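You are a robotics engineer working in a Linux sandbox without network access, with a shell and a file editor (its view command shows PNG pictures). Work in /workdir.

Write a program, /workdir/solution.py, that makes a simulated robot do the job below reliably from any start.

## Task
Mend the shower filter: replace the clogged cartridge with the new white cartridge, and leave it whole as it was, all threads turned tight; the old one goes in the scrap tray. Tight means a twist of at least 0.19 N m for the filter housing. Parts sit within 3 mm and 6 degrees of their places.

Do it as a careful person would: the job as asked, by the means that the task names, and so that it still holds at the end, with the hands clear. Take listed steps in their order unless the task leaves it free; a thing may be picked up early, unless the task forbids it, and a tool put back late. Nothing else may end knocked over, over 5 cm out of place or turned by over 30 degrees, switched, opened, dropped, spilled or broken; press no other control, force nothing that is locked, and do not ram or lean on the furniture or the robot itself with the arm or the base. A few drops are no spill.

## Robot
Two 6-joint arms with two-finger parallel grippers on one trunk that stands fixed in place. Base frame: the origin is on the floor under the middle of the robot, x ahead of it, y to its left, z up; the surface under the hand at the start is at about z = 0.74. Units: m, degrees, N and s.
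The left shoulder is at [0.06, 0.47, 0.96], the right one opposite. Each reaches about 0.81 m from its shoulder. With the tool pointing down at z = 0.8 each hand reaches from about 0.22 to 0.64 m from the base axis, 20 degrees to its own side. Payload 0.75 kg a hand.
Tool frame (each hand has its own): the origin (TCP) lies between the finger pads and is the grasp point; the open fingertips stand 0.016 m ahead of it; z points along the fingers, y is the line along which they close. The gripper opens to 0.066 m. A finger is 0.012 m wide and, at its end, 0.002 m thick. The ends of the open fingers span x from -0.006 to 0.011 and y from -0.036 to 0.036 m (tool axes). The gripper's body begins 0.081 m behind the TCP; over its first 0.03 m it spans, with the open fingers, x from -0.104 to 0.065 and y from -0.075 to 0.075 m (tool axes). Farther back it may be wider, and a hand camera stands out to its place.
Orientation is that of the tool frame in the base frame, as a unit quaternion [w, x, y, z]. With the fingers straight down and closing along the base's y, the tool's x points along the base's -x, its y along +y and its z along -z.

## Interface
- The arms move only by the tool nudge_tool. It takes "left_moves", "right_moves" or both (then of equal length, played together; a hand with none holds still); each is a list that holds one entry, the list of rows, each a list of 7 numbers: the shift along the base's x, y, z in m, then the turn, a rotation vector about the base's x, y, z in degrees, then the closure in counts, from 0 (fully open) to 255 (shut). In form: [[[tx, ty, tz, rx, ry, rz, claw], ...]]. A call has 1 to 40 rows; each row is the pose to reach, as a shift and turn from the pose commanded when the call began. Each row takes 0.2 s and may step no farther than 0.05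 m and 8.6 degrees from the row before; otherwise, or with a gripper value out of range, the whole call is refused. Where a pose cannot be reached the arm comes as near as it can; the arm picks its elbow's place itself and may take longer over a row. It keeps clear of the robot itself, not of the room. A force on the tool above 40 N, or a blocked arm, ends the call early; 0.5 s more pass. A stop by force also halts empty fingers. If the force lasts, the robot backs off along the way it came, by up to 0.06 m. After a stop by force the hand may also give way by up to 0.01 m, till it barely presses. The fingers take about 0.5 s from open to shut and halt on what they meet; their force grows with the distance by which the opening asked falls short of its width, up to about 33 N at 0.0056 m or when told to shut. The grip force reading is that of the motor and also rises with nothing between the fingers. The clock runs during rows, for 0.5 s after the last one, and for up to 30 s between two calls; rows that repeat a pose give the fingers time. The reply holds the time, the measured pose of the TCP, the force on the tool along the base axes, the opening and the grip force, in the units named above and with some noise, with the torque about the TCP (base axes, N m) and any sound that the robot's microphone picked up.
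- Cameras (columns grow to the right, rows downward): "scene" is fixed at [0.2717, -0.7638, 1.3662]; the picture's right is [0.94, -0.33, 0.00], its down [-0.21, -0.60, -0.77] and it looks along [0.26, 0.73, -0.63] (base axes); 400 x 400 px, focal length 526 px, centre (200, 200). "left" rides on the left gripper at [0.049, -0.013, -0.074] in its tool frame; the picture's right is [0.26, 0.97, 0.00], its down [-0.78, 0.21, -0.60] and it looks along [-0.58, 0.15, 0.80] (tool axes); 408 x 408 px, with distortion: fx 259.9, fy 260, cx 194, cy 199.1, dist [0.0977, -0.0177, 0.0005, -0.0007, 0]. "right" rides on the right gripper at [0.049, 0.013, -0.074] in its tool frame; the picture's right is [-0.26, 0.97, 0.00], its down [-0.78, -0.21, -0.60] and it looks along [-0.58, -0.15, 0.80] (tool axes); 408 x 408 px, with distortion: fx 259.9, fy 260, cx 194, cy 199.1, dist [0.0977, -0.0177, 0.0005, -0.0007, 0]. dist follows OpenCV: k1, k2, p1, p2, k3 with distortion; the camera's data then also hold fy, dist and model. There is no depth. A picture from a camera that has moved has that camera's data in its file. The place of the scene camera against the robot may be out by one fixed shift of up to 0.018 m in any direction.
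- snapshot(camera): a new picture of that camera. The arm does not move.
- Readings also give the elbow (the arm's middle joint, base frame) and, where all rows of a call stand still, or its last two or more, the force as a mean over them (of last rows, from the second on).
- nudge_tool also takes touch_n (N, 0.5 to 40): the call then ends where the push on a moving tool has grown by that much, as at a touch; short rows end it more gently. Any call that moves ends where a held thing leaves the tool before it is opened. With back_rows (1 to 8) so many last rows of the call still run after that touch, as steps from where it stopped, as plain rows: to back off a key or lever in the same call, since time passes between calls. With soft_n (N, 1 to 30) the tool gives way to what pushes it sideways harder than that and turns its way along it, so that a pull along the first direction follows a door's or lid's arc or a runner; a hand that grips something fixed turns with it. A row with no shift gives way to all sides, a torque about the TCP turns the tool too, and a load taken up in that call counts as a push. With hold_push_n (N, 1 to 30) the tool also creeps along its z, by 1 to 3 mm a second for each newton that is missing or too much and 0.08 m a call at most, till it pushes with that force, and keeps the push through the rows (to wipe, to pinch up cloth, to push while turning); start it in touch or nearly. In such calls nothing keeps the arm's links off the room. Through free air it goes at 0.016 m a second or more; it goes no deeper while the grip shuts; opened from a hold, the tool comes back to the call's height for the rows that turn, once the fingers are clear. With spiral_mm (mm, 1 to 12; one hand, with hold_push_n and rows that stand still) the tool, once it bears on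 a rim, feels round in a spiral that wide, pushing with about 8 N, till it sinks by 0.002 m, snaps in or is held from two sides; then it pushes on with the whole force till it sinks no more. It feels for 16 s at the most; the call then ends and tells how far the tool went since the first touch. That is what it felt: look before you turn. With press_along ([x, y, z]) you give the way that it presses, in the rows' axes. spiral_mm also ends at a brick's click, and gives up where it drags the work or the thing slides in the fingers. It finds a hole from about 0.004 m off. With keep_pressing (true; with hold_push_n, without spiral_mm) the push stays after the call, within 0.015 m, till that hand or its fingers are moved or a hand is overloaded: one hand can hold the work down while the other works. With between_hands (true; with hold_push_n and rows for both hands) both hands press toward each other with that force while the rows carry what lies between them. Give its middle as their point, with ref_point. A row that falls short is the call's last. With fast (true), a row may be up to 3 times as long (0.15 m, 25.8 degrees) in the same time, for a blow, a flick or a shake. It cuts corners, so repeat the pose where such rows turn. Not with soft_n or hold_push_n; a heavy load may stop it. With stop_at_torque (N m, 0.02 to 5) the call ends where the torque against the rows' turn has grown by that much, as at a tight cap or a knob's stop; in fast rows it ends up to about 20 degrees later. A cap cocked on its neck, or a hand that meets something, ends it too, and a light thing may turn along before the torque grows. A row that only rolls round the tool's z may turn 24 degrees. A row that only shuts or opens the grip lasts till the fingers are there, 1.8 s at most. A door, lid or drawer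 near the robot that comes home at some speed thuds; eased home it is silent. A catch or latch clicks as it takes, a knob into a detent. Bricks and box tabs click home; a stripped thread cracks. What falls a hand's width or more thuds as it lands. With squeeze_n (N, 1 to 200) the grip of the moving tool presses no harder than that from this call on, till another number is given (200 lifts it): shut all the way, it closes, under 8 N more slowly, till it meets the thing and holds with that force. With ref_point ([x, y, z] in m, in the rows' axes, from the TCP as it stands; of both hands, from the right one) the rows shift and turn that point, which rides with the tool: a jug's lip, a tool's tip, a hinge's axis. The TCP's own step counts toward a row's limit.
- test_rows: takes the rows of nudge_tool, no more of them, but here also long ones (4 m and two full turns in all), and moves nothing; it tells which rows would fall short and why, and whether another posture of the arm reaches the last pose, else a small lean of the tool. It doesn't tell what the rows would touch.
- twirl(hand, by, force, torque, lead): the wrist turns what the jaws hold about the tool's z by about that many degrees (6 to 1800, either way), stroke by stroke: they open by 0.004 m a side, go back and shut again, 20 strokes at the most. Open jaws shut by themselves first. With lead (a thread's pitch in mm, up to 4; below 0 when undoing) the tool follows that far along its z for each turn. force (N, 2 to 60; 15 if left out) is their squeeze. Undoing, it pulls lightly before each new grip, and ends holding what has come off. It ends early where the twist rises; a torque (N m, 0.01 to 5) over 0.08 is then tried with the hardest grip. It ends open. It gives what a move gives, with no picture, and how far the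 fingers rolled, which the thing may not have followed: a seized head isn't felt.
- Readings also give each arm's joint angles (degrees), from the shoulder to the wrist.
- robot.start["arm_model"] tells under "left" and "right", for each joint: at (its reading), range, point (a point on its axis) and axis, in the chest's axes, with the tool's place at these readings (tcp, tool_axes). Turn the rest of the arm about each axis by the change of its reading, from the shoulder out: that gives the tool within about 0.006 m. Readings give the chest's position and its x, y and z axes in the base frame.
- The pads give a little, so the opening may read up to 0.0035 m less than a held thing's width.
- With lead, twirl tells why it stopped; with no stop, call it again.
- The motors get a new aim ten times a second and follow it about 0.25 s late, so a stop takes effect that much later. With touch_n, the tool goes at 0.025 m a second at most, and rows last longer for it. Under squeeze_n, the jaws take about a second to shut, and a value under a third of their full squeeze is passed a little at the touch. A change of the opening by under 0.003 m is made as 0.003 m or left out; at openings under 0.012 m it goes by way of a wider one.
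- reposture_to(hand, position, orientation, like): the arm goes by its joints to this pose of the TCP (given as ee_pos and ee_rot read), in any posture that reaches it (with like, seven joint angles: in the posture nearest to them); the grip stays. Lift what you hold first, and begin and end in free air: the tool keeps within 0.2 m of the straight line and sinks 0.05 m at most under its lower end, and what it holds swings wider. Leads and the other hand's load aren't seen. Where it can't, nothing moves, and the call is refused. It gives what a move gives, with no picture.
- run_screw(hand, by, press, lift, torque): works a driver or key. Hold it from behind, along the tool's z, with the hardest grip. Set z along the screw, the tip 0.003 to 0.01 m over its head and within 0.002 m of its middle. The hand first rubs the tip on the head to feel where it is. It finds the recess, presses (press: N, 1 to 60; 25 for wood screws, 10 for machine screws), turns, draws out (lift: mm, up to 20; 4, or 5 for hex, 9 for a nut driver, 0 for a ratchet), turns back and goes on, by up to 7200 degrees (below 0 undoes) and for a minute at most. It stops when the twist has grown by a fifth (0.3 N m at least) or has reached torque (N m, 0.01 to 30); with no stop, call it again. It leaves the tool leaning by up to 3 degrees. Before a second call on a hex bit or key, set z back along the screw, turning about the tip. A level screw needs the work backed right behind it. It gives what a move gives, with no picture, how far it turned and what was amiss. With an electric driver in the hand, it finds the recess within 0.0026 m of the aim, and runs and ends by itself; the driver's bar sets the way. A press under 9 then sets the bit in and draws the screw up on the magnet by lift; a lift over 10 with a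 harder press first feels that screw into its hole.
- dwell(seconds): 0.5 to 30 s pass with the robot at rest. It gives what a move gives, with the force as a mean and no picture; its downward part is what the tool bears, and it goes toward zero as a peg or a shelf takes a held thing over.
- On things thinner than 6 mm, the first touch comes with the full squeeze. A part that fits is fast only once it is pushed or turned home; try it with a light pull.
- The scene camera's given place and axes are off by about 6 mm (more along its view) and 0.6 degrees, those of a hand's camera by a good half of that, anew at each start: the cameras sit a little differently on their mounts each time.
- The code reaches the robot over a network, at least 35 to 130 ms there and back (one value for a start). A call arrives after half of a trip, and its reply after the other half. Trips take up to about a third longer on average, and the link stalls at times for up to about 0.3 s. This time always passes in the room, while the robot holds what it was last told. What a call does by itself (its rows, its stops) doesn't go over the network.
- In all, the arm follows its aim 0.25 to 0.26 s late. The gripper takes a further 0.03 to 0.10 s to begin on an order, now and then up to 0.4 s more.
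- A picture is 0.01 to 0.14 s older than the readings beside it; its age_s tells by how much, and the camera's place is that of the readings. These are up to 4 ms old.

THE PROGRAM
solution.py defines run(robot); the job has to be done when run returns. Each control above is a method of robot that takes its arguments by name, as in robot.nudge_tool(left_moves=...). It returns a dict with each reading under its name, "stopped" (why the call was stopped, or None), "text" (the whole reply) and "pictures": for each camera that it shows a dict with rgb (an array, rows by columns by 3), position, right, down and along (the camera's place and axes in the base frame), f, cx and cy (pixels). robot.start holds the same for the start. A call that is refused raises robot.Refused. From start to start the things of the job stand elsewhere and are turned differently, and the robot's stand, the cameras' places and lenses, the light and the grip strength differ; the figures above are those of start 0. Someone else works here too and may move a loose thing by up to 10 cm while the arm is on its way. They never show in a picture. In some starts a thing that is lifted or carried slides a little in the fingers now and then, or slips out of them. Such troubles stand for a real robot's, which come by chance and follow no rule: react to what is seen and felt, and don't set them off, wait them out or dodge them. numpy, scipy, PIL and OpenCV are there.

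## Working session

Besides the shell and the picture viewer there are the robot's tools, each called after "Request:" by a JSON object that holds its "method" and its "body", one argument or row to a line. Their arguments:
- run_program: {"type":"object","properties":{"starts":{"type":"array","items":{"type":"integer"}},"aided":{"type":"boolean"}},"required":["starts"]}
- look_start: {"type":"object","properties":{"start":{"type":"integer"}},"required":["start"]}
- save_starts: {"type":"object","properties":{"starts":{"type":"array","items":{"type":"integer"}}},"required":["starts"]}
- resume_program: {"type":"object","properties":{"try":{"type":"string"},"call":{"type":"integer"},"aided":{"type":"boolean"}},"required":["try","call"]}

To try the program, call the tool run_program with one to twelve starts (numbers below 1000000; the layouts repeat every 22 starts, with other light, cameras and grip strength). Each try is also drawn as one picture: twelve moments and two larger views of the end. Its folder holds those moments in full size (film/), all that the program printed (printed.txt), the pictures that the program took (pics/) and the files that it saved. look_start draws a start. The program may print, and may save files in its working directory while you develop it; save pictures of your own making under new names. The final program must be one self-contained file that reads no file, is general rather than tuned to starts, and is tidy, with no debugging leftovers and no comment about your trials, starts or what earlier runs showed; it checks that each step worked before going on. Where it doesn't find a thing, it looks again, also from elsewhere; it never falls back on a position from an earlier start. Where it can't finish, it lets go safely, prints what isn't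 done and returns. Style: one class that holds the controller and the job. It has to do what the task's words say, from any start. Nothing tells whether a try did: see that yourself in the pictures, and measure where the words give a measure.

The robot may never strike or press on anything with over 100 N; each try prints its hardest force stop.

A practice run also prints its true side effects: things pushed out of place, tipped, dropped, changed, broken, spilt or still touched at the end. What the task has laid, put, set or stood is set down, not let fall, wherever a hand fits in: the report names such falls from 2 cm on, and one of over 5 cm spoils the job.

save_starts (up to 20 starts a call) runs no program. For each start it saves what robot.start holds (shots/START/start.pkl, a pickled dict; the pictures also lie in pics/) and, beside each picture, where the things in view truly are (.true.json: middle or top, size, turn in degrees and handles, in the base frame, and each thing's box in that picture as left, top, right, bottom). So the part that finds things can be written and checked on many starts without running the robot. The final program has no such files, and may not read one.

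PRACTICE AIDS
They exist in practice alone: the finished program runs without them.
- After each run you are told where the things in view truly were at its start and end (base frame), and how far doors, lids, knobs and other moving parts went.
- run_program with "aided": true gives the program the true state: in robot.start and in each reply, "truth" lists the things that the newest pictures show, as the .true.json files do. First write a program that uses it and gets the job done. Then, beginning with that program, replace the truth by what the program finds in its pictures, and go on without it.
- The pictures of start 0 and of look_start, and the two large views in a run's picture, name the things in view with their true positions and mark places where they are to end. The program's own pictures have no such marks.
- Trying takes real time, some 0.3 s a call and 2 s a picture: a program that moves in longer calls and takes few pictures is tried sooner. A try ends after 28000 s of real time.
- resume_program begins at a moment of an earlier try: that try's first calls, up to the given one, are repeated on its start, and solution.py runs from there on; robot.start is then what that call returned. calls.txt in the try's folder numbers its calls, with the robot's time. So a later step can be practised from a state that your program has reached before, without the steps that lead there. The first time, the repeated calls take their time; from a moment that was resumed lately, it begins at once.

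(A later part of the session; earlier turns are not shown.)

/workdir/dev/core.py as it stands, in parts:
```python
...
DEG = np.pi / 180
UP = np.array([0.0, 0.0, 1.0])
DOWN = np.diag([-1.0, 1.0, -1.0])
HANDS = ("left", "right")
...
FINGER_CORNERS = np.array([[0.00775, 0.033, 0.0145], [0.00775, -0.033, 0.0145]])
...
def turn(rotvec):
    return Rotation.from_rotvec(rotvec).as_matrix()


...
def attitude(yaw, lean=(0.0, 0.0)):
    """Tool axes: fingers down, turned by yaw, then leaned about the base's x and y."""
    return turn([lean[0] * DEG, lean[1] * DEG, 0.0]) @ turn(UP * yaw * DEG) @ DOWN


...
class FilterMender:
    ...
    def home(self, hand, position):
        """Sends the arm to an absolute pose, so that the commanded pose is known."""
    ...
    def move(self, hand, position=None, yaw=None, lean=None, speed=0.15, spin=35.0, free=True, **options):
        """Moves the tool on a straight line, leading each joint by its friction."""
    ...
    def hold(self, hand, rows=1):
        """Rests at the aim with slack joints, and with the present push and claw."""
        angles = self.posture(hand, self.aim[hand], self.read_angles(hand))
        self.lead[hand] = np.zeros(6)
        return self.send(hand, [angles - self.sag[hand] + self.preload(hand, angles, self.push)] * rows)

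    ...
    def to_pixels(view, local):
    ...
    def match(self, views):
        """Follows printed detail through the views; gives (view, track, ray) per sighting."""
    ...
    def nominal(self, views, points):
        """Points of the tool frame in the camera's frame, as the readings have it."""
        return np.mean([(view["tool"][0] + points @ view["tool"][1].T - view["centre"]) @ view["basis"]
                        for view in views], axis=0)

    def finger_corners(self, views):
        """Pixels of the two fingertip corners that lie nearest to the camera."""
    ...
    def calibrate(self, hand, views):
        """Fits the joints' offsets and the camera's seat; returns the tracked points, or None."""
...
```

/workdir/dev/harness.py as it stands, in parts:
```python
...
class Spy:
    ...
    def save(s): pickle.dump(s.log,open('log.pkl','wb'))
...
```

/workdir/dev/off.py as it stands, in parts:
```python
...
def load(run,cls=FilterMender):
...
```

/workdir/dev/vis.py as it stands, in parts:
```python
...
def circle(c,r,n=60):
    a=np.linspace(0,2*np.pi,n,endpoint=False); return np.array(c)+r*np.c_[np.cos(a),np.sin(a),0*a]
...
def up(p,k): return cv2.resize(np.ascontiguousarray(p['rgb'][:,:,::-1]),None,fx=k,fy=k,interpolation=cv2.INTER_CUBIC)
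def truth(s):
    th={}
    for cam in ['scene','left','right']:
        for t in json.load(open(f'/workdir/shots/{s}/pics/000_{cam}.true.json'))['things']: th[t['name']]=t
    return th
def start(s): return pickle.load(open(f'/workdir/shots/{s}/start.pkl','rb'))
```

```bash
cd /workdir && cat solution.py dev/harness.py dev/off.py dev/vis.py dev/mont.py
```

```text
import sys; sys.path.insert(0,'/workdir/dev')
from core import *
from harness import *
SURVEY = {
 "right": [(0.38, -0.52, 1.04, -10, 0, 25), (0.36, -0.44, 1.04, 35, 0, 0), (0.43, -0.34, 0.96, 50, 10, 0), (0.31, -0.30, 0.96, 0, -10, -10),
           (0.35, -0.30, 1.05, 0, 0, 25), (0.42, -0.22, 1.03, 10, 0, -8), (0.34, -0.16, 0.96, 25, 10, 8), (0.40, -0.10, 1.02, -25, -8, 0), (0.30, -0.08, 1.04, 10, 0, 20), (0.30, -0.02, 0.98, -10, 8, -8)],
 "left": [(0.38, 0.30, 1.03, -35, 0, 0), (0.42, 0.18, 0.96, -55, -10, 0), (0.31, 0.16, 0.96, -15, 10, -10), (0.34, 0.16, 1.05, 0, 0, 20), (0.42, 0.08, 1.02, -20, 0, -8), (0.33, 0.02, 0.96, -30, -10, 8), (0.32, -0.02, 1.02, 10, 8, 0)],
}
REST={"left":[0.33,0.33,1.03],"right":[0.36,-0.42,1.03]}
def run(robot):
    robot=Spy(robot); m=FilterMender(robot)
    try:
        for h in HANDS: m.home(h,REST[h])
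        for h in ['right','left']:
            for a in SURVEY[h]:
                m.move(h,a[:3],a[3],a[4:]); show(m,h); m.hold(h); robot.snapshot(camera=h)
            m.move(h,REST[h],0,(0,0))
        robot.snapshot(camera='scene')
    finally: robot.save()
import pickle, numpy as np, time
np.set_printoptions(precision=4,suppress=True,linewidth=200)
class Spy:
    def __init__(s,robot):
        s._r=robot; s.start=robot.start; s.Refused=robot.Refused; s.log=[('start',robot.start)]; s.truth={}; s._upd(robot.start)
    def _upd(s,r):
        for t in r.get('truth',[]): s.truth[t['name']]=t
    def __getattr__(s,n):
        def f(**kw):
            r=getattr(s._r,n)(**kw); r['_kw']=kw; s.log.append((n,r)); s._upd(r)
            ex=[l for l in r['text'].split('\n') if not l.startswith(('left_','right_','chest','t:','taken')) and 'joints allow' not in l]
            if ex: s.pr('   >>',n,ex)
            return r
        return f
    def pr(s,*a):
        with open('dbg.txt','a') as f: print(len(s.log)-1,*a,file=f)
    def tr(s,*names):
        s.pr('    ',' | '.join(f"{n.split()[-1] if n.startswith('filter') else n.split()[0]} {s.truth[n]['centre']} y{s.truth[n]['yaw']} t{s.truth[n]['tilt']}" for n in names))
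    def save(s): pickle.dump(s.log,open('log.pkl','wb'))
def show(m,h,tag=''):
    from core import rotvec,attitude,DEG
    p,R=m.pose(h); a=m.aim[h]; r=m.reading
    m.robot.pr(tag,h[0],'aim',a[:3],int(a[3]),'err',((p-a[:3])*1000).round(1),(rotvec(R@attitude(a[3],a[4:]).T)/DEG).round(1),'F',r[h+'_contact_force'],'T',r[h+'_ft_torque'],'w',r[h+'_grip_width'],'sag',(m.sag[h]/DEG).round(1))
from core import *
import pickle, json, sys, time
from vis import truth, draw, up, circle
class Fake:
    def __init__(s,st): s.start=st
def load(run,cls=FilterMender):
    log=pickle.load(open(f'/workdir/runs/{run}/log.pkl','rb')); m=cls(Fake(log[0][1])); V={'left':[],'right':[],'scene':[]}; th={}
    for k,(n,r) in enumerate(log):
        if 'right_ee_pos' in r: m.reading=r
        for t in r.get('truth',[]): th[t['name']]=t
        if n=='snapshot':
            for c,p in r['pictures'].items():
                v=m.frame(c if c!='scene' else 'right',p); v['truth']=dict(th); v['call']=k; v['reading']=m.reading; V[c].append(v)
    return m,V
def gn(res,sig,it=12,noise=0.3):
    sig=np.array(sig); x=np.zeros(len(sig))
    for i in range(it):
        e=res(x*sig); J=np.array([(res((x+1e-3*v)*sig)-e)/1e-3 for v in np.eye(len(x))]).T
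        s=max(0.25,2*np.median(abs(e))); w=1/(1+(e/s)**2)/noise**2
        H=J.T@(w[:,None]*J)+np.eye(len(x)); x=x-np.linalg.solve(H,J.T@(w*e)+x)
    return x*sig,np.sqrt(np.diag(np.linalg.inv(H)))*sig,np.median(abs(e))
import numpy as np, cv2, pickle, json
from scipy.spatial.transform import Rotation as Rot
np.set_printoptions(precision=4,suppress=True,linewidth=200)
def quat(q): return Rot.from_quat([q[1],q[2],q[3],q[0]])
def camR(p):
    R=np.array([p['right'],p['down'],p['along']]).T; u,_,v=np.linalg.svd(R); return u@v
def KD(p): return np.array([[p['f'],0,p['cx']],[0,p.get('fy',p['f']),p['cy']],[0,0,1.]]), np.array(p.get('dist',np.zeros(5)),float)
def proj(p,X,R=None,c=None):
    R=camR(p) if R is None else R; c=p['position'] if c is None else c
    Y=(np.atleast_2d(X)-c)@R; K,D=KD(p)
    return cv2.projectPoints(Y.astype(float),np.zeros(3),np.zeros(3),K,D)[0][:,0]
def circle(c,r,n=60):
    a=np.linspace(0,2*np.pi,n,endpoint=False); return np.array(c)+r*np.c_[np.cos(a),np.sin(a),0*a]
def draw(im,uv,k,col=(0,0,255)):
    cv2.polylines(im,[np.round(((uv+.5)*k-.5)*16).astype(np.int32)],True,col,1,cv2.LINE_AA,4)
def up(p,k): return cv2.resize(np.ascontiguousarray(p['rgb'][:,:,::-1]),None,fx=k,fy=k,interpolation=cv2.INTER_CUBIC)
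def truth(s):
    th={}
    for cam in ['scene','left','right']:
        for t in json.load(open(f'/workdir/shots/{s}/pics/000_{cam}.true.json'))['things']: th[t['name']]=t
    return th
def start(s): return pickle.load(open(f'/workdir/shots/{s}/start.pkl','rb'))
import sys, cv2, numpy as np, os
# usage: mont.py out scale ncol files...
out,k,nc=sys.argv[1],float(sys.argv[2]),int(sys.argv[3])
ims=[]
for f in sys.argv[4:]:
    im=cv2.imread(f); im=cv2.resize(im,(int(408*k),int(408*k)),interpolation=cv2.INTER_CUBIC if k>1 else cv2.INTER_AREA)
    cv2.putText(im,os.path.basename(f)[:-4],(4,16),0,0.55,(0,255,255),1); ims.append(im)
while len(ims)%nc: ims.append(np.zeros_like(ims[0]))
cv2.imwrite(out,np.vstack([np.hstack(ims[i:i+nc]) for i in range(0,len(ims),nc)]))
```

View /workdir/start0/pics/000_scene.png

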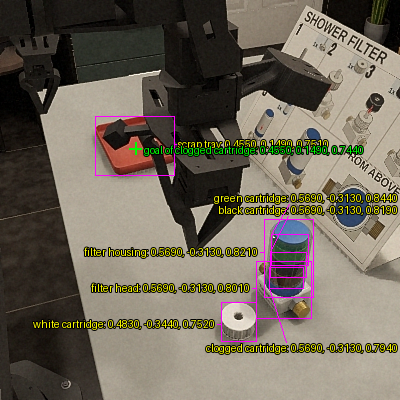

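```bash
cd /workdir && ls runs/011_start1/pics && python3 dev/mont.py dev/v.png 1 5 $(ls runs/011_start1/pics/*.png | sed -n 4,23p) && cat runs/011_start1/printed.txt | tail -20; cat shots/0/pics/000_right.true.json | head -c 2500
```

```text
000_left.json
000_left.png
000_right.json
000_right.png
000_scene.json
000_scene.png
006_right.json
006_right.png
009_right.json
009_right.png
013_right.json
013_right.png
016_right.json
016_right.png
020_right.json
020_right.png
023_right.json
023_right.png
027_right.json
027_right.png
030_right.json
030_right.png
034_right.json
034_right.png
037_right.json
037_right.png
042_left.json
042_left.png
046_left.json
046_left.png
049_left.json
049_left.png
053_left.json
053_left.png
056_left.json
056_left.png
060_left.json
060_left.png
063_left.json
063_left.png
066_scene.json
066_scene.png
{"time_s": 0.0, "things": [{"name": "filter head", "centre": [0.569, -0.313, 0.801], "size": [0.103, 0.06, 0.123], "yaw": -81.0, "tilt": 0, "foot_top_z": [0.74, 0.863], "box": [266, 140, 303, 185]}, {"name": "white cartridge", "centre": [0.483, -0.344, 0.752], "size": [0.047, 0.047, 0.025], "yaw": -78.0, "tilt": 0, "foot_top_z": [0.74, 0.765], "box": [255, 89, 297, 131]}, {"name": "black cartridge", "centre": [0.569, -0.313, 0.819], "size": [0.047, 0.047, 0.025], "yaw": -81.0, "tilt": 0, "foot_top_z": [0.807, 0.832], "box": [295, 163, 318, 191]}, {"name": "green cartridge", "centre": [0.569, -0.313, 0.844], "size": [0.047, 0.047, 0.025], "yaw": -81.0, "tilt": 0, "foot_top_z": [0.832, 0.857], "box": [301, 173, 328, 211]}, {"name": "filter housing", "centre": [0.569, -0.313, 0.821], "size": [0.058, 0.058, 0.102], "yaw": -81.0, "tilt": 0, "foot_top_z": [0.77, 0.873], "box": [284, 147, 345, 222]}, {"name": "clogged cartridge", "centre": [0.569, -0.313, 0.794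], "size": [0.047, 0.047, 0.025], "yaw": -81.0, "tilt": 0, "foot_top_z": [0.782, 0.807], "box": [290, 154, 311, 181]}, {"name": "scrap", "top": [0.455, 0.149, 0.744], "size": [0.164, 0.124], "yaw": -86.0}, {"name": "scrap tray", "centre": [0.455, 0.149, 0.751], "size": [0.17, 0.13, 0.022], "yaw": -86.0, "tilt": 0, "foot_top_z": [0.74, 0.762]}]}
```

View /workdir/dev/v.png

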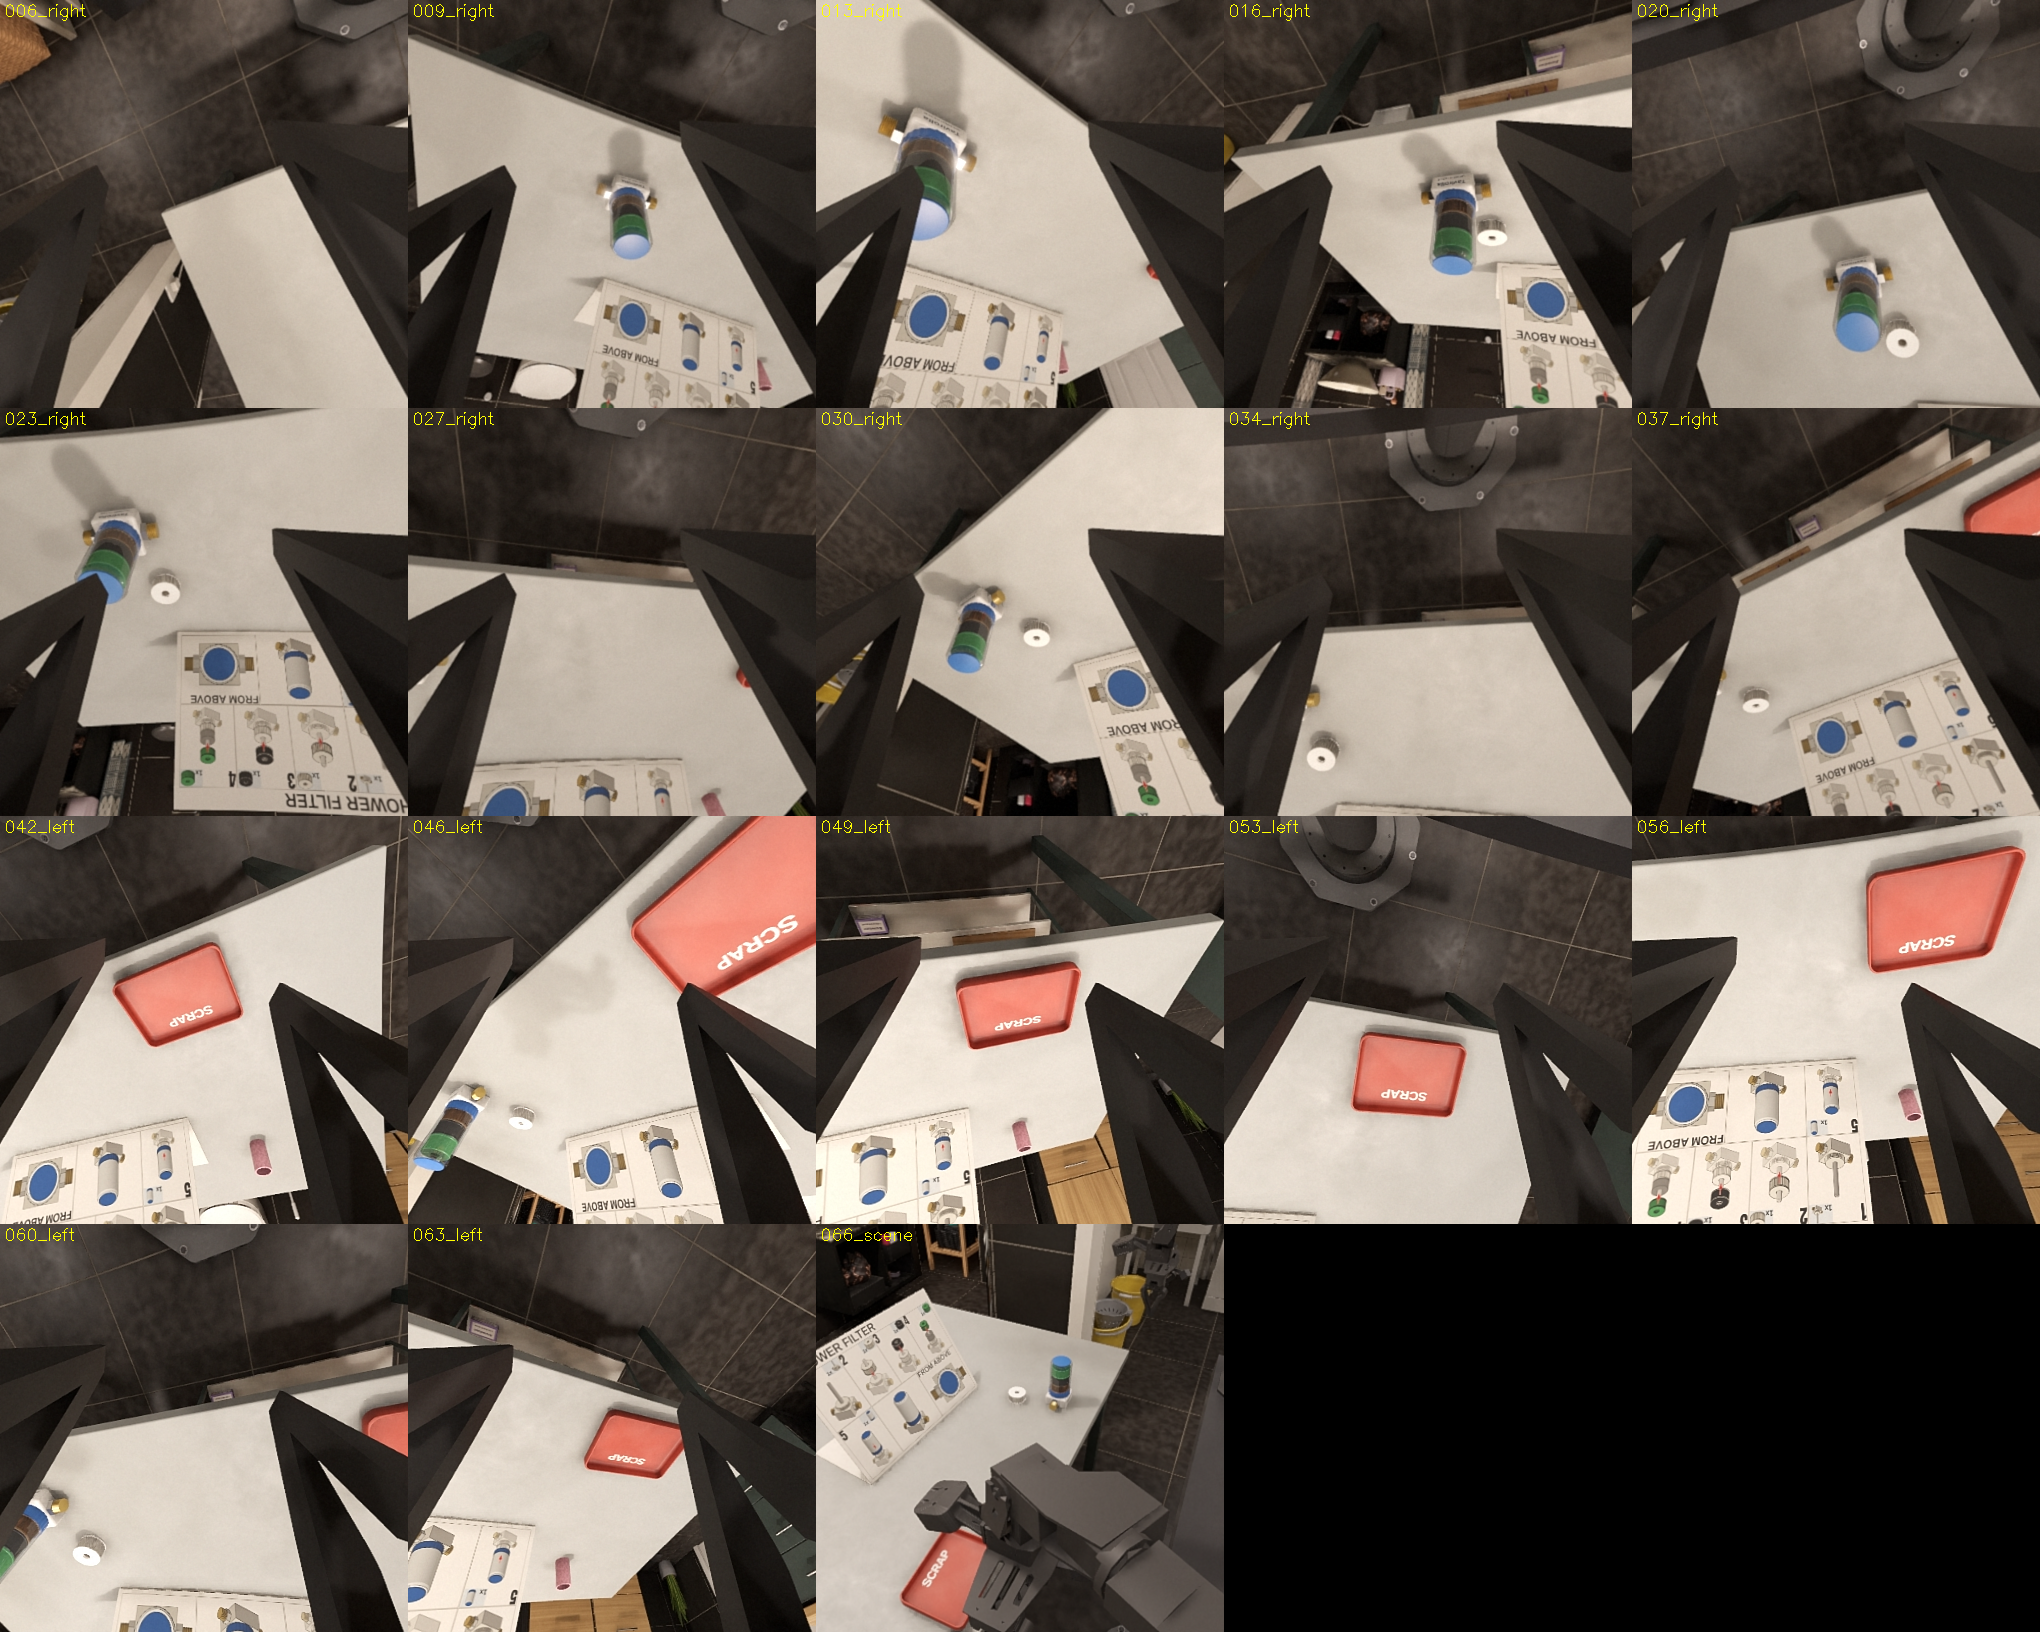

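```bash
cd /workdir && head -12 runs/011_start1/calls.txt | cut -c1-200; tail -3 runs/011_start1/calls.txt | cut -c1-200; python3 - <<'E'
import sys; sys.path.insert(0,'dev')
from vis import *
import pickle
log=pickle.load(open('runs/011_start1/log.pkl','rb')); print(len(log),[n[:4] for n,_ in log[:12]])
for s in range(22):
    t=truth(s); f=t.get('filter head'); w=t.get('white cartridge'); tr=t.get('scrap tray')
    g=lambda o:(o['centre'][:2],o['yaw']) if o else None
    print(s,g(f),'R%.3f'%np.hypot(f['centre'][0]-.06,f['centre'][1]+.47) if f else '',g(w),g(tr),[ (k[:7],v['centre'][:2],v['yaw']) for k,v in t.items() if not any(x in k for x in ['filter h','cartridge','scrap'])])
st=start(0); print(st['arm_model']['right'])
E
```

```text
1 1.9 s reposture_to
2 3.0 s reposture_to
3 4.7 s nudge_tool
4 5.5 s nudge_tool
5 5.5 s snapshot
6 8.1 s nudge_tool
7 8.9 s nudge_tool
8 8.9 s snapshot
9 10.9 s nudge_tool
10 11.7 s nudge_tool
11 11.7 s snapshot
12 14.3 s nudge_tool
54 58.0 s snapshot
55 61.5 s nudge_tool
56 61.5 s snapshot
57 ['star', 'repo', 'repo', 'nudg', 'nudg', 'snap', 'nudg', 'nudg', 'snap', 'nudg', 'nudg', 'snap']
0 ([0.569, -0.313], -81.0) R0.533 ([0.483, -0.344], -78.0) ([0.455, 0.149], -86.0) []
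1 ([0.542, -0.334], -88.0) R0.501 ([0.65, -0.29], -78.0) ([0.523, 0.235], -88.0) []
2 ([0.537, -0.212], -81.0) R0.542 ([0.409, -0.337], -105.0) ([0.44, 0.152], -92.0) [('leaflet', [0.738, -0.106], -86.0)]
3 ([0.479, -0.065], -144.0) R0.583 ([0.429, -0.27], -90.0) ([0.442, 0.216], -109.0) [('leaflet', [0.708, -0.109], -83.0)]
4 ([0.436, -0.195], -95.0) R0.466 ([0.454, -0.314], -102.0) ([0.484, 0.211], -70.0) []
5 ([0.505, -0.288], -87.0) R0.481 ([0.369, -0.389], -106.0) ([0.379, 0.098], -99.0) [('leaflet', [0.671, -0.147], -88.0)]
6 ([0.521, -0.274], -68.0) R0.501 ([0.426, -0.28], -98.0) ([0.463, 0.157], -56.0) [('leaflet', [0.709, -0.029], -91.0)]
7 ([0.508, -0.284], -95.0) R0.485 ([0.415, -0.37], -105.0) ([0.422, 0.06], -58.0) []
8 ([0.377, -0.223], -47.0) R0.402 ([0.355, -0.388], -86.0) ([0.382, 0.056], -87.0) [('leaflet', [0.611, -0.193], -89.0)]
9 ([0.498, -0.203], -110.0) R0.513 ([0.417, -0.311], -86.0) ([0.392, 0.138], -105.0) []
10 ([0.542, -0.157], -150.0) R0.575 ([0.454, -0.357], -78.0) ([0.374, 0.09], -97.0) [('leaflet', [0.771, -0.17], -75.0)]
11 ([0.521, -0.104], -52.0) R0.589 ([0.484, -0.285], -100.0) None []
12 ([0.487, -0.096], -134.0) R0.568 ([0.467, -0.346], -102.0) ([0.467, 0.209], -81.0) []
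13 ([0.415, -0.182], -78.0) R0.457 ([0.445, -0.412], -119.0) ([0.384, 0.032], -67.0) []
14 ([0.481, -0.097], -55.0) R0.562 ([0.478, -0.368], -109.0) ([0.41, 0.099], -109.0) [('leaflet', [0.719, -0.175], -102.0)]
15 ([0.542, -0.193], -59.0) R0.556 ([0.494, -0.317], -82.0) ([0.405, 0.109], -62.0) [('leaflet', [0.742, -0.093], -86.0)]
16 ([0.455, -0.182], -66.0) R0.489 ([0.463, -0.426], -72.0) ([0.534, 0.123], -106.0) []
17 ([0.42, -0.141], -119.0) R0.488 ([0.435, -0.428], -73.0) ([0.391, 0.115], -99.0) [('leaflet', [0.709, -0.204], -90.0)]
18 ([0.455, -0.123], -133.0) R0.526 ([0.454, -0.281], -114.0) ([0.513, 0.172], -104.0) []
19 ([0.554, -0.175], -89.0) R0.575 ([0.505, -0.337], -96.0) ([0.535, 0.216], -102.0) []
20 ([0.509, -0.202], -112.0) R0.523 ([0.534, -0.346], -103.0) ([0.562, 0.151], -67.0) []
21 ([0.521, -0.131], -117.0) R0.572 ([0.458, -0.361], -76.0) ([0.478, 0.089], -125.0) [('leaflet', [0.707, -0.142], -89.0)]
{'at': [7.58, -5.21, 0.0, 97.31, 0.0, 88.72, 7.49], 'range': [[-175.0, 175.0], [-104.0, 70.0], [0.0, 0.0], [2.0, 178.0], [-175.0, 175.0], [-105.0, 126.0], [-175.0, 175.0]], 'point': [[0.06, -0.47, -0.048], [0.06, -0.47, 0.0], [0.06, -0.47, 0.0], [0.0918, -0.4658, 0.3042], [0.2899, -0.4394, 0.2968], [0.3889, -0.4262, 0.2932], [0.3875, -0.4264, 0.1884]], 'axis': [[0.0, 0.0, 1.0], [-0.132, 0.9913, 0.0], [0.0, 0.0, 0.0], [-0.132, 0.9913, 0.0], [0.9906, 0.1319, -0.0367], [-0.132, 0.9913, -0.0001], [-0.0142, -0.0019, -0.9999]], 'slides': [False, False, False, False, False, False, False], 'tcp': [0.3862, -0.4266, 0.0934], 'tool_axes': [[-0.9999, -0.0008, 0.0134], [-0.0008, 1.0, -0.0019], [-0.0134, -0.0019, -0.9999]]}
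```

```bash
cd /workdir && python3 - <<'E'
s=open('dev/core.py').read()
s=s.replace('''    """Tool axes: fingers down, turned by yaw, then leaned about the base's x and y."""
    return turn([lean[0] * DEG, lean[1] * DEG, 0.0]) @ turn(UP * yaw * DEG) @ DOWN''','''    """Tool axes: fingers down, leaned about the base's x and y, then turned by yaw."""
    return turn(UP * yaw * DEG) @ turn([lean[0] * DEG, lean[1] * DEG, 0.0]) @ DOWN''')
open('dev/core.py','w').write(s)
E
cat > solution.py <<'E'
import sys; sys.path.insert(0,'/workdir/dev')
from core import *
from harness import *
SURVEY = {
 "right": [(0.36, -0.50, 1.05, 0, 0, 18), (0.36, -0.44, 1.04, 40, 0, 0), (0.43, -0.34, 0.96, 60, 10, -6), (0.31, -0.30, 0.96, 10, -10, -12),
           (0.35, -0.28, 1.05, 10, 0, 22), (0.42, -0.22, 1.03, 20, 0, -8), (0.34, -0.16, 0.96, 35, 10, 2), (0.40, -0.10, 1.02, -20, -8, -4), (0.32, -0.08, 1.04, 10, 0, 18), (0.30, -0.02, 0.98, -10, 8, -10)],
 "left": [(.40,.30,1.03,-30,0,12),(.44,.20,.97,-70,-8,-5),(.31,.16,.96,-35,10,-12),(.34,.14,1.05,-10,0,20),(.42,.08,1.02,-50,0,-8),(.33,.02,.96,-55,-10,3),(.32,-.02,1.02,0,8,-5),(.30,-.04,.98,-25,-8,-12)],
}
REST={"left":[0.33,0.33,1.03],"right":[0.36,-0.42,1.03]}
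def run(robot):
    robot=Spy(robot); m=FilterMender(robot)
    try:
        for h in HANDS: m.home(h,REST[h])
        for h in ['left','right']:
            for a in SURVEY[h]:
                m.move(h,a[:3],a[3],a[4:]); m.hold(h); robot.snapshot(camera=h)
            m.move(h,REST[h],0,(0,0))
    finally: robot.save()
E
```

```text
(no output)
```

Request:
{"method": "run_program", "body": {
  "starts": [22,23,24,25,26,27,28,29,30,31,32],
  "aided": true
}}

```text
start 22: the program ran to its end; ended at 67 s after 58 calls; force stops 0; side effects: none; picture: runs/012_start22/film.png
truly, at the start (base frame, m): filter head middle [0.57, -0.313, 0.801], turned -81.0 degrees; white cartridge middle [0.484, -0.344, 0.752], turned -78.0 degrees; black cartridge middle [0.57, -0.313, 0.819], turned -81.0 degrees; green cartridge middle [0.57, -0.313, 0.844], turned -81.0 degrees; filter housing middle [0.57, -0.313, 0.821], turned -81.0 degrees; clogged cartridge middle [0.57, -0.313, 0.794], turned -81.0 degrees; scrap top [0.454, 0.149, 0.744], turned -86.0 degrees; scrap tray middle [0.454, 0.149, 0.751], turned -86.0 degrees
truly, at the end (base frame, m): filter head middle [0.57, -0.313, 0.801], turned -81.0 degrees; white cartridge middle [0.484, -0.344, 0.752], turned -78.0 degrees; black cartridge middle [0.57, -0.313, 0.819], turned -81.0 degrees; green cartridge middle [0.57, -0.313, 0.844], turned -81.0 degrees; filter housing middle [0.57, -0.313, 0.821], turned -81.0 degrees; clogged cartridge middle [0.57, -0.313, 0.794], turned -81.0 degrees; scrap tray middle [0.454, 0.149, 0.751], turned -86.0 degrees

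start 23: the program ran to its end; ended at 67 s after 58 calls; force stops 0; side effects: none; picture: runs/012_start23/film.png
truly, at the start (base frame, m): filter head middle [0.542, -0.334, 0.801], turned -88.0 degrees; white cartridge middle [0.65, -0.29, 0.752], turned -78.0 degrees; black cartridge middle [0.542, -0.334, 0.819], turned -88.0 degrees; green cartridge middle [0.542, -0.334, 0.844], turned -88.0 degrees; filter housing middle [0.542, -0.334, 0.821], turned -88.0 degrees; clogged cartridge middle [0.542, -0.334, 0.794], turned -88.0 degrees; scrap top [0.523, 0.235, 0.744], turned -88.0 degrees; scrap tray middle [0.523, 0.235, 0.751], turned -88.0 degrees
truly, at the end (base frame, m): filter head middle [0.542, -0.334, 0.801], turned -88.0 degrees; white cartridge middle [0.65, -0.29, 0.752], turned -78.0 degrees; black cartridge middle [0.542, -0.334, 0.819], turned -88.0 degrees; green cartridge middle [0.542, -0.334, 0.844], turned -88.0 degrees; filter housing middle [0.542, -0.334, 0.821], turned -88.0 degrees; clogged cartridge middle [0.542, -0.334, 0.794], turned -88.0 degrees; scrap top [0.523, 0.235, 0.744], turned -88.0 degrees; scrap tray middle [0.523, 0.235, 0.751], turned -88.0 degrees

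start 24: the program ran to its end; ended at 69 s after 58 calls; force stops 0; side effects: none; picture: runs/012_start24/film.png
truly, at the start (base frame, m): filter head middle [0.537, -0.212, 0.801], turned -81.0 degrees; white cartridge middle [0.409, -0.337, 0.752], turned -105.0 degrees; black cartridge middle [0.537, -0.212, 0.819], turned -81.0 degrees; green cartridge middle [0.537, -0.212, 0.844], turned -81.0 degrees; filter housing middle [0.537, -0.212, 0.821], turned -81.0 degrees; clogged cartridge middle [0.537, -0.212, 0.794], turned -81.0 degrees; scrap top [0.44, 0.152, 0.744], turned -92.0 degrees; scrap tray middle [0.44, 0.152, 0.751], turned -92.0 degrees; leaflet middle [0.738, -0.106, 0.873], turned -86.0 degrees
truly, at the end (base frame, m): filter head middle [0.537, -0.212, 0.801], turned -81.0 degrees; white cartridge middle [0.409, -0.337, 0.752], turned -105.0 degrees; black cartridge middle [0.537, -0.212, 0.819], turned -81.0 degrees; green cartridge middle [0.537, -0.212, 0.844], turned -81.0 degrees; filter housing middle [0.537, -0.212, 0.821], turned -81.0 degrees; clogged cartridge middle [0.537, -0.212, 0.794], turned -81.0 degrees; scrap tray middle [0.44, 0.152, 0.751], turned -92.0 degrees

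start 25: the program ran to its end; ended at 65 s after 58 calls; force stops 0; side effects: none; picture: runs/012_start25/film.png
truly, at the start (base frame, m): filter head middle [0.479, -0.065, 0.801], turned -144.0 degrees; white cartridge middle [0.429, -0.27, 0.752], turned -90.0 degrees; black cartridge middle [0.479, -0.065, 0.819], turned -144.0 degrees; green cartridge middle [0.479, -0.065, 0.844], turned -144.0 degrees; filter housing middle [0.479, -0.065, 0.821], turned -144.0 degrees; clogged cartridge middle [0.479, -0.065, 0.794], turned -144.0 degrees; scrap top [0.442, 0.216, 0.744], turned -109.0 degrees; scrap tray middle [0.442, 0.216, 0.751], turned -109.0 degrees; leaflet middle [0.708, -0.108, 0.873], turned -83.0 degrees
truly, at the end (base frame, m): filter head middle [0.479, -0.065, 0.801], turned -144.0 degrees; white cartridge middle [0.429, -0.27, 0.752], turned -90.0 degrees; black cartridge middle [0.479, -0.065, 0.819], turned -144.0 degrees; green cartridge middle [0.479, -0.065, 0.844], turned -144.0 degrees; filter housing middle [0.479, -0.065, 0.821], turned -144.0 degrees; clogged cartridge middle [0.479, -0.065, 0.794], turned -144.0 degrees; scrap top [0.442, 0.216, 0.744], turned -109.0 degrees; scrap tray middle [0.442, 0.216, 0.751], turned -109.0 degrees

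start 26: the program ran to its end; ended at 70 s after 58 calls; force stops 0; side effects: none; picture: runs/012_start26/film.png
truly, at the start (base frame, m): filter head middle [0.436, -0.196, 0.801], turned -95.0 degrees; white cartridge middle [0.454, -0.315, 0.752], turned -102.0 degrees; black cartridge middle [0.436, -0.196, 0.819], turned -95.0 degrees; green cartridge middle [0.436, -0.196, 0.844], turned -95.0 degrees; filter housing middle [0.436, -0.196, 0.821], turned -95.0 degrees; clogged cartridge middle [0.436, -0.196, 0.794], turned -95.0 degrees; scrap top [0.484, 0.211, 0.744], turned -70.0 degrees; scrap tray middle [0.484, 0.211, 0.751], turned -70.0 degrees
truly, at the end (base frame, m): filter head middle [0.436, -0.196, 0.801], turned -95.0 degrees; white cartridge middle [0.454, -0.315, 0.752], turned -102.0 degrees; black cartridge middle [0.436, -0.196, 0.819], turned -95.0 degrees; green cartridge middle [0.436, -0.196, 0.844], turned -95.0 degrees; filter housing middle [0.436, -0.196, 0.821], turned -95.0 degrees; clogged cartridge middle [0.436, -0.196, 0.794], turned -95.0 degrees; scrap top [0.484, 0.211, 0.744], turned -70.0 degrees; scrap tray middle [0.484, 0.211, 0.751], turned -70.0 degrees

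start 27: the program ran to its end; ended at 68 s after 58 calls; force stops 0; side effects: none; picture: runs/012_start27/film.png
truly, at the start (base frame, m): filter head middle [0.505, -0.288, 0.801], turned -87.0 degrees; white cartridge middle [0.369, -0.389, 0.752], turned -106.0 degrees; black cartridge middle [0.505, -0.288, 0.819], turned -87.0 degrees; green cartridge middle [0.505, -0.288, 0.844], turned -87.0 degrees; filter housing middle [0.505, -0.288, 0.821], turned -87.0 degrees; clogged cartridge middle [0.505, -0.288, 0.794], turned -87.0 degrees; scrap top [0.379, 0.098, 0.744], turned -99.0 degrees; scrap tray middle [0.379, 0.098, 0.751], turned -99.0 degrees; leaflet middle [0.671, -0.147, 0.873], turned -88.0 degrees
truly, at the end (base frame, m): filter head middle [0.505, -0.288, 0.801], turned -87.0 degrees; white cartridge middle [0.369, -0.389, 0.752], turned -106.0 degrees; black cartridge middle [0.505, -0.288, 0.819], turned -87.0 degrees; green cartridge middle [0.505, -0.288, 0.844], turned -87.0 degrees; filter housing middle [0.505, -0.288, 0.821], turned -87.0 degrees; clogged cartridge middle [0.505, -0.288, 0.794], turned -87.0 degrees; scrap top [0.379, 0.098, 0.744], turned -99.0 degrees; scrap tray middle [0.379, 0.098, 0.751], turned -99.0 degrees

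start 28: the program ran to its end; ended at 67 s after 58 calls; force stops 0; side effects: none; picture: runs/012_start28/film.png
truly, at the start (base frame, m): filter head middle [0.52, -0.274, 0.801], turned -68.0 degrees; white cartridge middle [0.426, -0.28, 0.752], turned -98.0 degrees; black cartridge middle [0.52, -0.274, 0.819], turned -68.0 degrees; green cartridge middle [0.52, -0.274, 0.844], turned -68.0 degrees; filter housing middle [0.52, -0.274, 0.821], turned -68.0 degrees; clogged cartridge middle [0.52, -0.274, 0.794], turned -68.0 degrees; scrap top [0.463, 0.157, 0.744], turned -56.0 degrees; scrap tray middle [0.463, 0.157, 0.751], turned -56.0 degrees
truly, at the end (base frame, m): filter head middle [0.52, -0.274, 0.801], turned -68.0 degrees; white cartridge middle [0.426, -0.28, 0.752], turned -98.0 degrees; black cartridge middle [0.52, -0.274, 0.819], turned -68.0 degrees; green cartridge middle [0.52, -0.274, 0.844], turned -68.0 degrees; filter housing middle [0.52, -0.274, 0.821], turned -68.0 degrees; clogged cartridge middle [0.52, -0.274, 0.794], turned -68.0 degrees; scrap top [0.463, 0.157, 0.744], turned -56.0 degrees; scrap tray middle [0.463, 0.157, 0.751], turned -56.0 degrees

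start 29: the program ran to its end; ended at 70 s after 58 calls; force stops 0; side effects: none; picture: runs/012_start29/film.png
truly, at the start (base frame, m): filter head middle [0.508, -0.284, 0.801], turned -95.0 degrees; white cartridge middle [0.415, -0.37, 0.752], turned -105.0 degrees; black cartridge middle [0.508, -0.284, 0.819], turned -95.0 degrees; green cartridge middle [0.508, -0.284, 0.844], turned -95.0 degrees; filter housing middle [0.508, -0.284, 0.821], turned -95.0 degrees; clogged cartridge middle [0.508, -0.284, 0.794], turned -95.0 degrees; scrap top [0.422, 0.06, 0.744], turned -58.0 degrees; scrap tray middle [0.422, 0.06, 0.751], turned -58.0 degrees; leaflet middle [0.713, -0.184, 0.873], turned -93.0 degrees
truly, at the end (base frame, m): filter head middle [0.508, -0.284, 0.801], turned -95.0 degrees; white cartridge middle [0.415, -0.37, 0.752], turned -105.0 degrees; black cartridge middle [0.508, -0.284, 0.819], turned -95.0 degrees; green cartridge middle [0.508, -0.284, 0.844], turned -95.0 degrees; filter housing middle [0.508, -0.284, 0.821], turned -95.0 degrees; clogged cartridge middle [0.508, -0.284, 0.794], turned -95.0 degrees; scrap top [0.422, 0.06, 0.744], turned -58.0 degrees; scrap tray middle [0.422, 0.06, 0.751], turned -58.0 degrees

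start 30: the program ran to its end; ended at 67 s after 58 calls; force stops 0; side effects: none; picture: runs/012_start30/film.png
truly, at the start (base frame, m): filter head middle [0.377, -0.223, 0.801], turned -47.0 degrees; white cartridge middle [0.355, -0.389, 0.752], turned -86.0 degrees; black cartridge middle [0.377, -0.223, 0.819], turned -47.0 degrees; green cartridge middle [0.377, -0.223, 0.844], turned -47.0 degrees; filter housing middle [0.377, -0.223, 0.821], turned -47.0 degrees; clogged cartridge middle [0.377, -0.223, 0.794], turned -47.0 degrees; scrap top [0.382, 0.056, 0.744], turned -87.0 degrees; scrap tray middle [0.382, 0.056, 0.751], turned -87.0 degrees; leaflet middle [0.611, -0.193, 0.873], turned -89.0 degrees
truly, at the end (base frame, m): filter head middle [0.377, -0.223, 0.801], turned -47.0 degrees; white cartridge middle [0.355, -0.389, 0.752], turned -86.0 degrees; black cartridge middle [0.377, -0.223, 0.819], turned -47.0 degrees; green cartridge middle [0.377, -0.223, 0.844], turned -47.0 degrees; filter housing middle [0.377, -0.223, 0.821], turned -47.0 degrees; clogged cartridge middle [0.377, -0.223, 0.794], turned -47.0 degrees; scrap top [0.382, 0.056, 0.744], turned -87.0 degrees; leaflet middle [0.611, -0.193, 0.873], turned -89.0 degrees; scrap tray middle [0.382, 0.056, 0.751], turned -87.0 degrees

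start 31: the program ran to its end; ended at 69 s after 58 calls; force stops 0; side effects: none; picture: runs/012_start31/film.png
truly, at the start (base frame, m): filter head middle [0.498, -0.203, 0.801], turned -110.0 degrees; white cartridge middle [0.417, -0.311, 0.752], turned -86.0 degrees; black cartridge middle [0.498, -0.203, 0.819], turned -110.0 degrees; green cartridge middle [0.498, -0.203, 0.844], turned -110.0 degrees; filter housing middle [0.498, -0.203, 0.821], turned -110.0 degrees; clogged cartridge middle [0.498, -0.203, 0.794], turned -110.0 degrees; scrap top [0.392, 0.138, 0.744], turned -105.0 degrees; scrap tray middle [0.392, 0.138, 0.751], turned -105.0 degrees; leaflet middle [0.691, -0.112, 0.873], turned -96.0 degrees
truly, at the end (base frame, m): filter head middle [0.498, -0.203, 0.801], turned -110.0 degrees; white cartridge middle [0.417, -0.311, 0.752], turned -86.0 degrees; black cartridge middle [0.498, -0.203, 0.819], turned -110.0 degrees; green cartridge middle [0.498, -0.203, 0.844], turned -110.0 degrees; filter housing middle [0.498, -0.203, 0.821], turned -110.0 degrees; clogged cartridge middle [0.498, -0.203, 0.794], turned -110.0 degrees; scrap top [0.392, 0.138, 0.744], turned -105.0 degrees; scrap tray middle [0.392, 0.138, 0.751], turned -105.0 degrees

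start 32: the program ran to its end; ended at 70 s after 58 calls; force stops 0; side effects: none; picture: runs/012_start32/film.png
truly, at the start (base frame, m): filter head middle [0.542, -0.157, 0.801], turned -150.0 degrees; white cartridge middle [0.454, -0.357, 0.752], turned -78.0 degrees; black cartridge middle [0.542, -0.157, 0.819], turned -150.0 degrees; green cartridge middle [0.542, -0.157, 0.844], turned -150.0 degrees; filter housing middle [0.542, -0.157, 0.821], turned -150.0 degrees; clogged cartridge middle [0.542, -0.157, 0.794], turned -150.0 degrees; scrap top [0.374, 0.09, 0.744], turned -97.0 degrees; scrap tray middle [0.374, 0.09, 0.751], turned -97.0 degrees
truly, at the end (base frame, m): filter head middle [0.542, -0.157, 0.801], turned -150.0 degrees; white cartridge middle [0.454, -0.357, 0.752], turned -78.0 degrees; black cartridge middle [0.542, -0.157, 0.819], turned -150.0 degrees; green cartridge middle [0.542, -0.157, 0.844], turned -150.0 degrees; filter housing middle [0.542, -0.157, 0.821], turned -150.0 degrees; clogged cartridge middle [0.542, -0.157, 0.794], turned -150.0 degrees; scrap top [0.374, 0.09, 0.744], turned -97.0 degrees; scrap tray middle [0.374, 0.09, 0.751], turned -97.0 degrees
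```

```bash
cd /workdir/dev && cat > c6.py <<'E'
from off import *
import sys
cal=pickle.load(open('cal.pkl','rb'))
for s in map(int,sys.argv[2:]):
    run=f'{sys.argv[1]}_start{s}'; m,V=load(run); out={}
    for h in HANDS:
        t=time.time(); sg=m.match(V[h]); P=m.calibrate(h,V[h])
        print(s,h,np.bincount(sg[0]) if sg else None,None if P is None else len(P),(m.mount[h][:3]*1000).round(1),(m.mount[h][3:]/DEG).round(1),(m.offsets[h]/DEG).round(1))
        out[h]=P
    cal[run]=(m.mount,m.offsets,out)
pickle.dump(cal,open('cal.pkl','wb'))
E
python3 c6.py 012 22 23 24 25 26 27 28 29 30 31 32
```

```text
22 left [ 53  53 104  48  92   2  55  61] 128 [-0.7  0.6  7.5] [-0.2  0.2  0.1] [-0.  -0.  -0.3  1.   2.6 -1.3]
22 right [  0 139  54  94   4 146  39 105  39 129] 193 [-0.8  3.7  2. ] [ 0.2 -0.1  0.1] [ 0.  -0.2  0.3 -0.2  0.3  0.9]
23 left [12  7 49 12 55  0  9 48] None [0. 0. 0.] [0. 0. 0.] [0. 0. 0. 0. 0. 0.]
23 right [  0 113  21 120   0 144  18  84   3 148] 181 [1.1 1.4 0.2] [-0.2  0.4  0.3] [-0.   0.3 -0.1 -0.8  0.6  0.8]
24 left [ 31  65 141  48 134  12  81 100] 170 [-2.1 -2.1 -4. ] [-0.2 -0.1 -0.3] [ 0.  -0.1 -0.   0.4 -1.2  2.9]
24 right [  0 130  61 132  26 159  35 145  90 151] 224 [ 4.1  1.1 -5.6] [0.1 0.1 0.2] [ 0.   0.2 -0.1 -1.6  0.4 -1.9]
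25 left [ 40  52 121  52 106   2  66  71] 144 [-1.8 -3.2 -4.4] [ 0.1  0.3 -0.3] [ 0.  -0.2  0.1 -0.1  0.5  1.8]
25 right [  0 108  53 105  25 124  35 121  63 120] 199 [ 1.  -0.4  2.3] [-0.  -0.3  0.2] [ 0.   0.6 -0.1  0.8  2.9 -5.4]
26 left [ 48  78 159  47 143  17  76 137] 203 [2.3 3.3 2.8] [ 0.  -0.  -0.5] [ 0.   0.5 -1.1 -3.7 -1.6  1. ]
26 right [  0  65  24 112   2 136  21 105  31 118] 170 [0.9 2.4 0.1] [ 0.2 -0.3  0.1] [ 0.  -0.3 -0.   1.6  1.7 -0.1]
27 left [ 14  59 109  61  68  54  73  69] 139 [2.6 1.3 0.6] [0.3 0.4 0.2] [ 0.  -0.6 -0.1  1.8 -1.3 -0.4]
27 right [  0 149  74 160  92 148  50 169  96 172] 273 [0.6 3.1 2.5] [0.3 0.  0. ] [ 0.   0.3 -0.2 -2.6  0.9 -1.9]
28 left [ 50  74 134  71 119  26  79  87] 178 [ 1.1 -2.3  4.9] [-0.3  0.2 -0.1] [-0.  -0.1 -0.   1.9 -2.2  6.4]
28 right [  0  82  67  98   0 110  60  98  74 118] 172 [0.3 3.9 4.6] [ 0.  0. -0.] [-0.   0.6  0.2 -2.1  0.5  0.7]
29 left [  6  64 147  56 158  47  92 132] 178 [2.1 2.5 0.1] [ 0.3  0.3 -0.2] [ 0.  -0.5 -0.7 -1.1  2.3  0.3]
29 right [ 10 139  33 136  54 120  26 142  45 132] 224 [-1.8 -1.2 -3.7] [-0.1 -0.1  0.4] [ 0.  -0.1 -0.3  1.6  0.3 -2.1]
30 left [  0  30 167  48 157  52 114 130] 164 [0.7 3.5 0.5] [-0.8 -0.  -0.2] [ 0.   0.9 -0.  -1.1 -1.  -0.4]
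30 right [ 13 139  55 132  94 119  47 146  60 132] 257 [ 1.2  2.6 -6.5] [0.3 0.3 0. ] [-0.   0.4 -0.4  3.5  1.  -2.9]
31 left [ 16  85 142  56 119  33  93 105] 170 [ 0.1  1.2 -5. ] [-0.1  0.2  0.1] [ 0.   0.3 -0.   2.7  1.8  1.9]
31 right [  0 164  93 169 108 200  62 189 110 190] 307 [ 3.4 -0.1  7.2] [-0.3  0.   0.2] [ 0.  -0.1  0.   2.6 -0.6  2. ]
32 left [  8  44 110  49  83  40  71  95] 131 [-1.2  1.5  1.3] [ 0.2 -0.1  0.3] [ 0.   0.1 -0.3  0.4 -1.8  0.6]
32 right [  0 118  37  95  23 117  30 110  36 110] 180 [-3.6 -0.2  1.5] [ 0.4 -0.2  0.1] [ 0.   0.3 -0.3 -0.8  1.2 -1.1]
```

```bash
cd /workdir/dev && cat > c7.py <<'E'
from off import *
m,V=load('012_start23'); h='left'; vs=V[h]
sg=m.match(vs); ims=[]
cor=m.finger_corners(vs); print(cor, m.to_pixels(vs[0],m.nominal(vs,FINGER_CORNERS)))
for i,v in enumerate(vs):
    im=up(v,1); uv=m.to_pixels(v,sg[2][sg[0]==i])
    for p in uv: cv2.circle(im,tuple(map(int,p)),2,(0,0,255),-1)
    for p in cor: cv2.circle(im,tuple(map(int,p)),2,(0,255,0),-1)
    ims.append(im)
cv2.imwrite('v.png',np.vstack([np.hstack(ims[:4]),np.hstack(ims[4:])]))
E
python3 c7.py
```

```text
[[273.4519 161.4327]
 [142.25    86.875 ]] [[281.6967 169.7091]
 [108.3315 127.2644]]
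```

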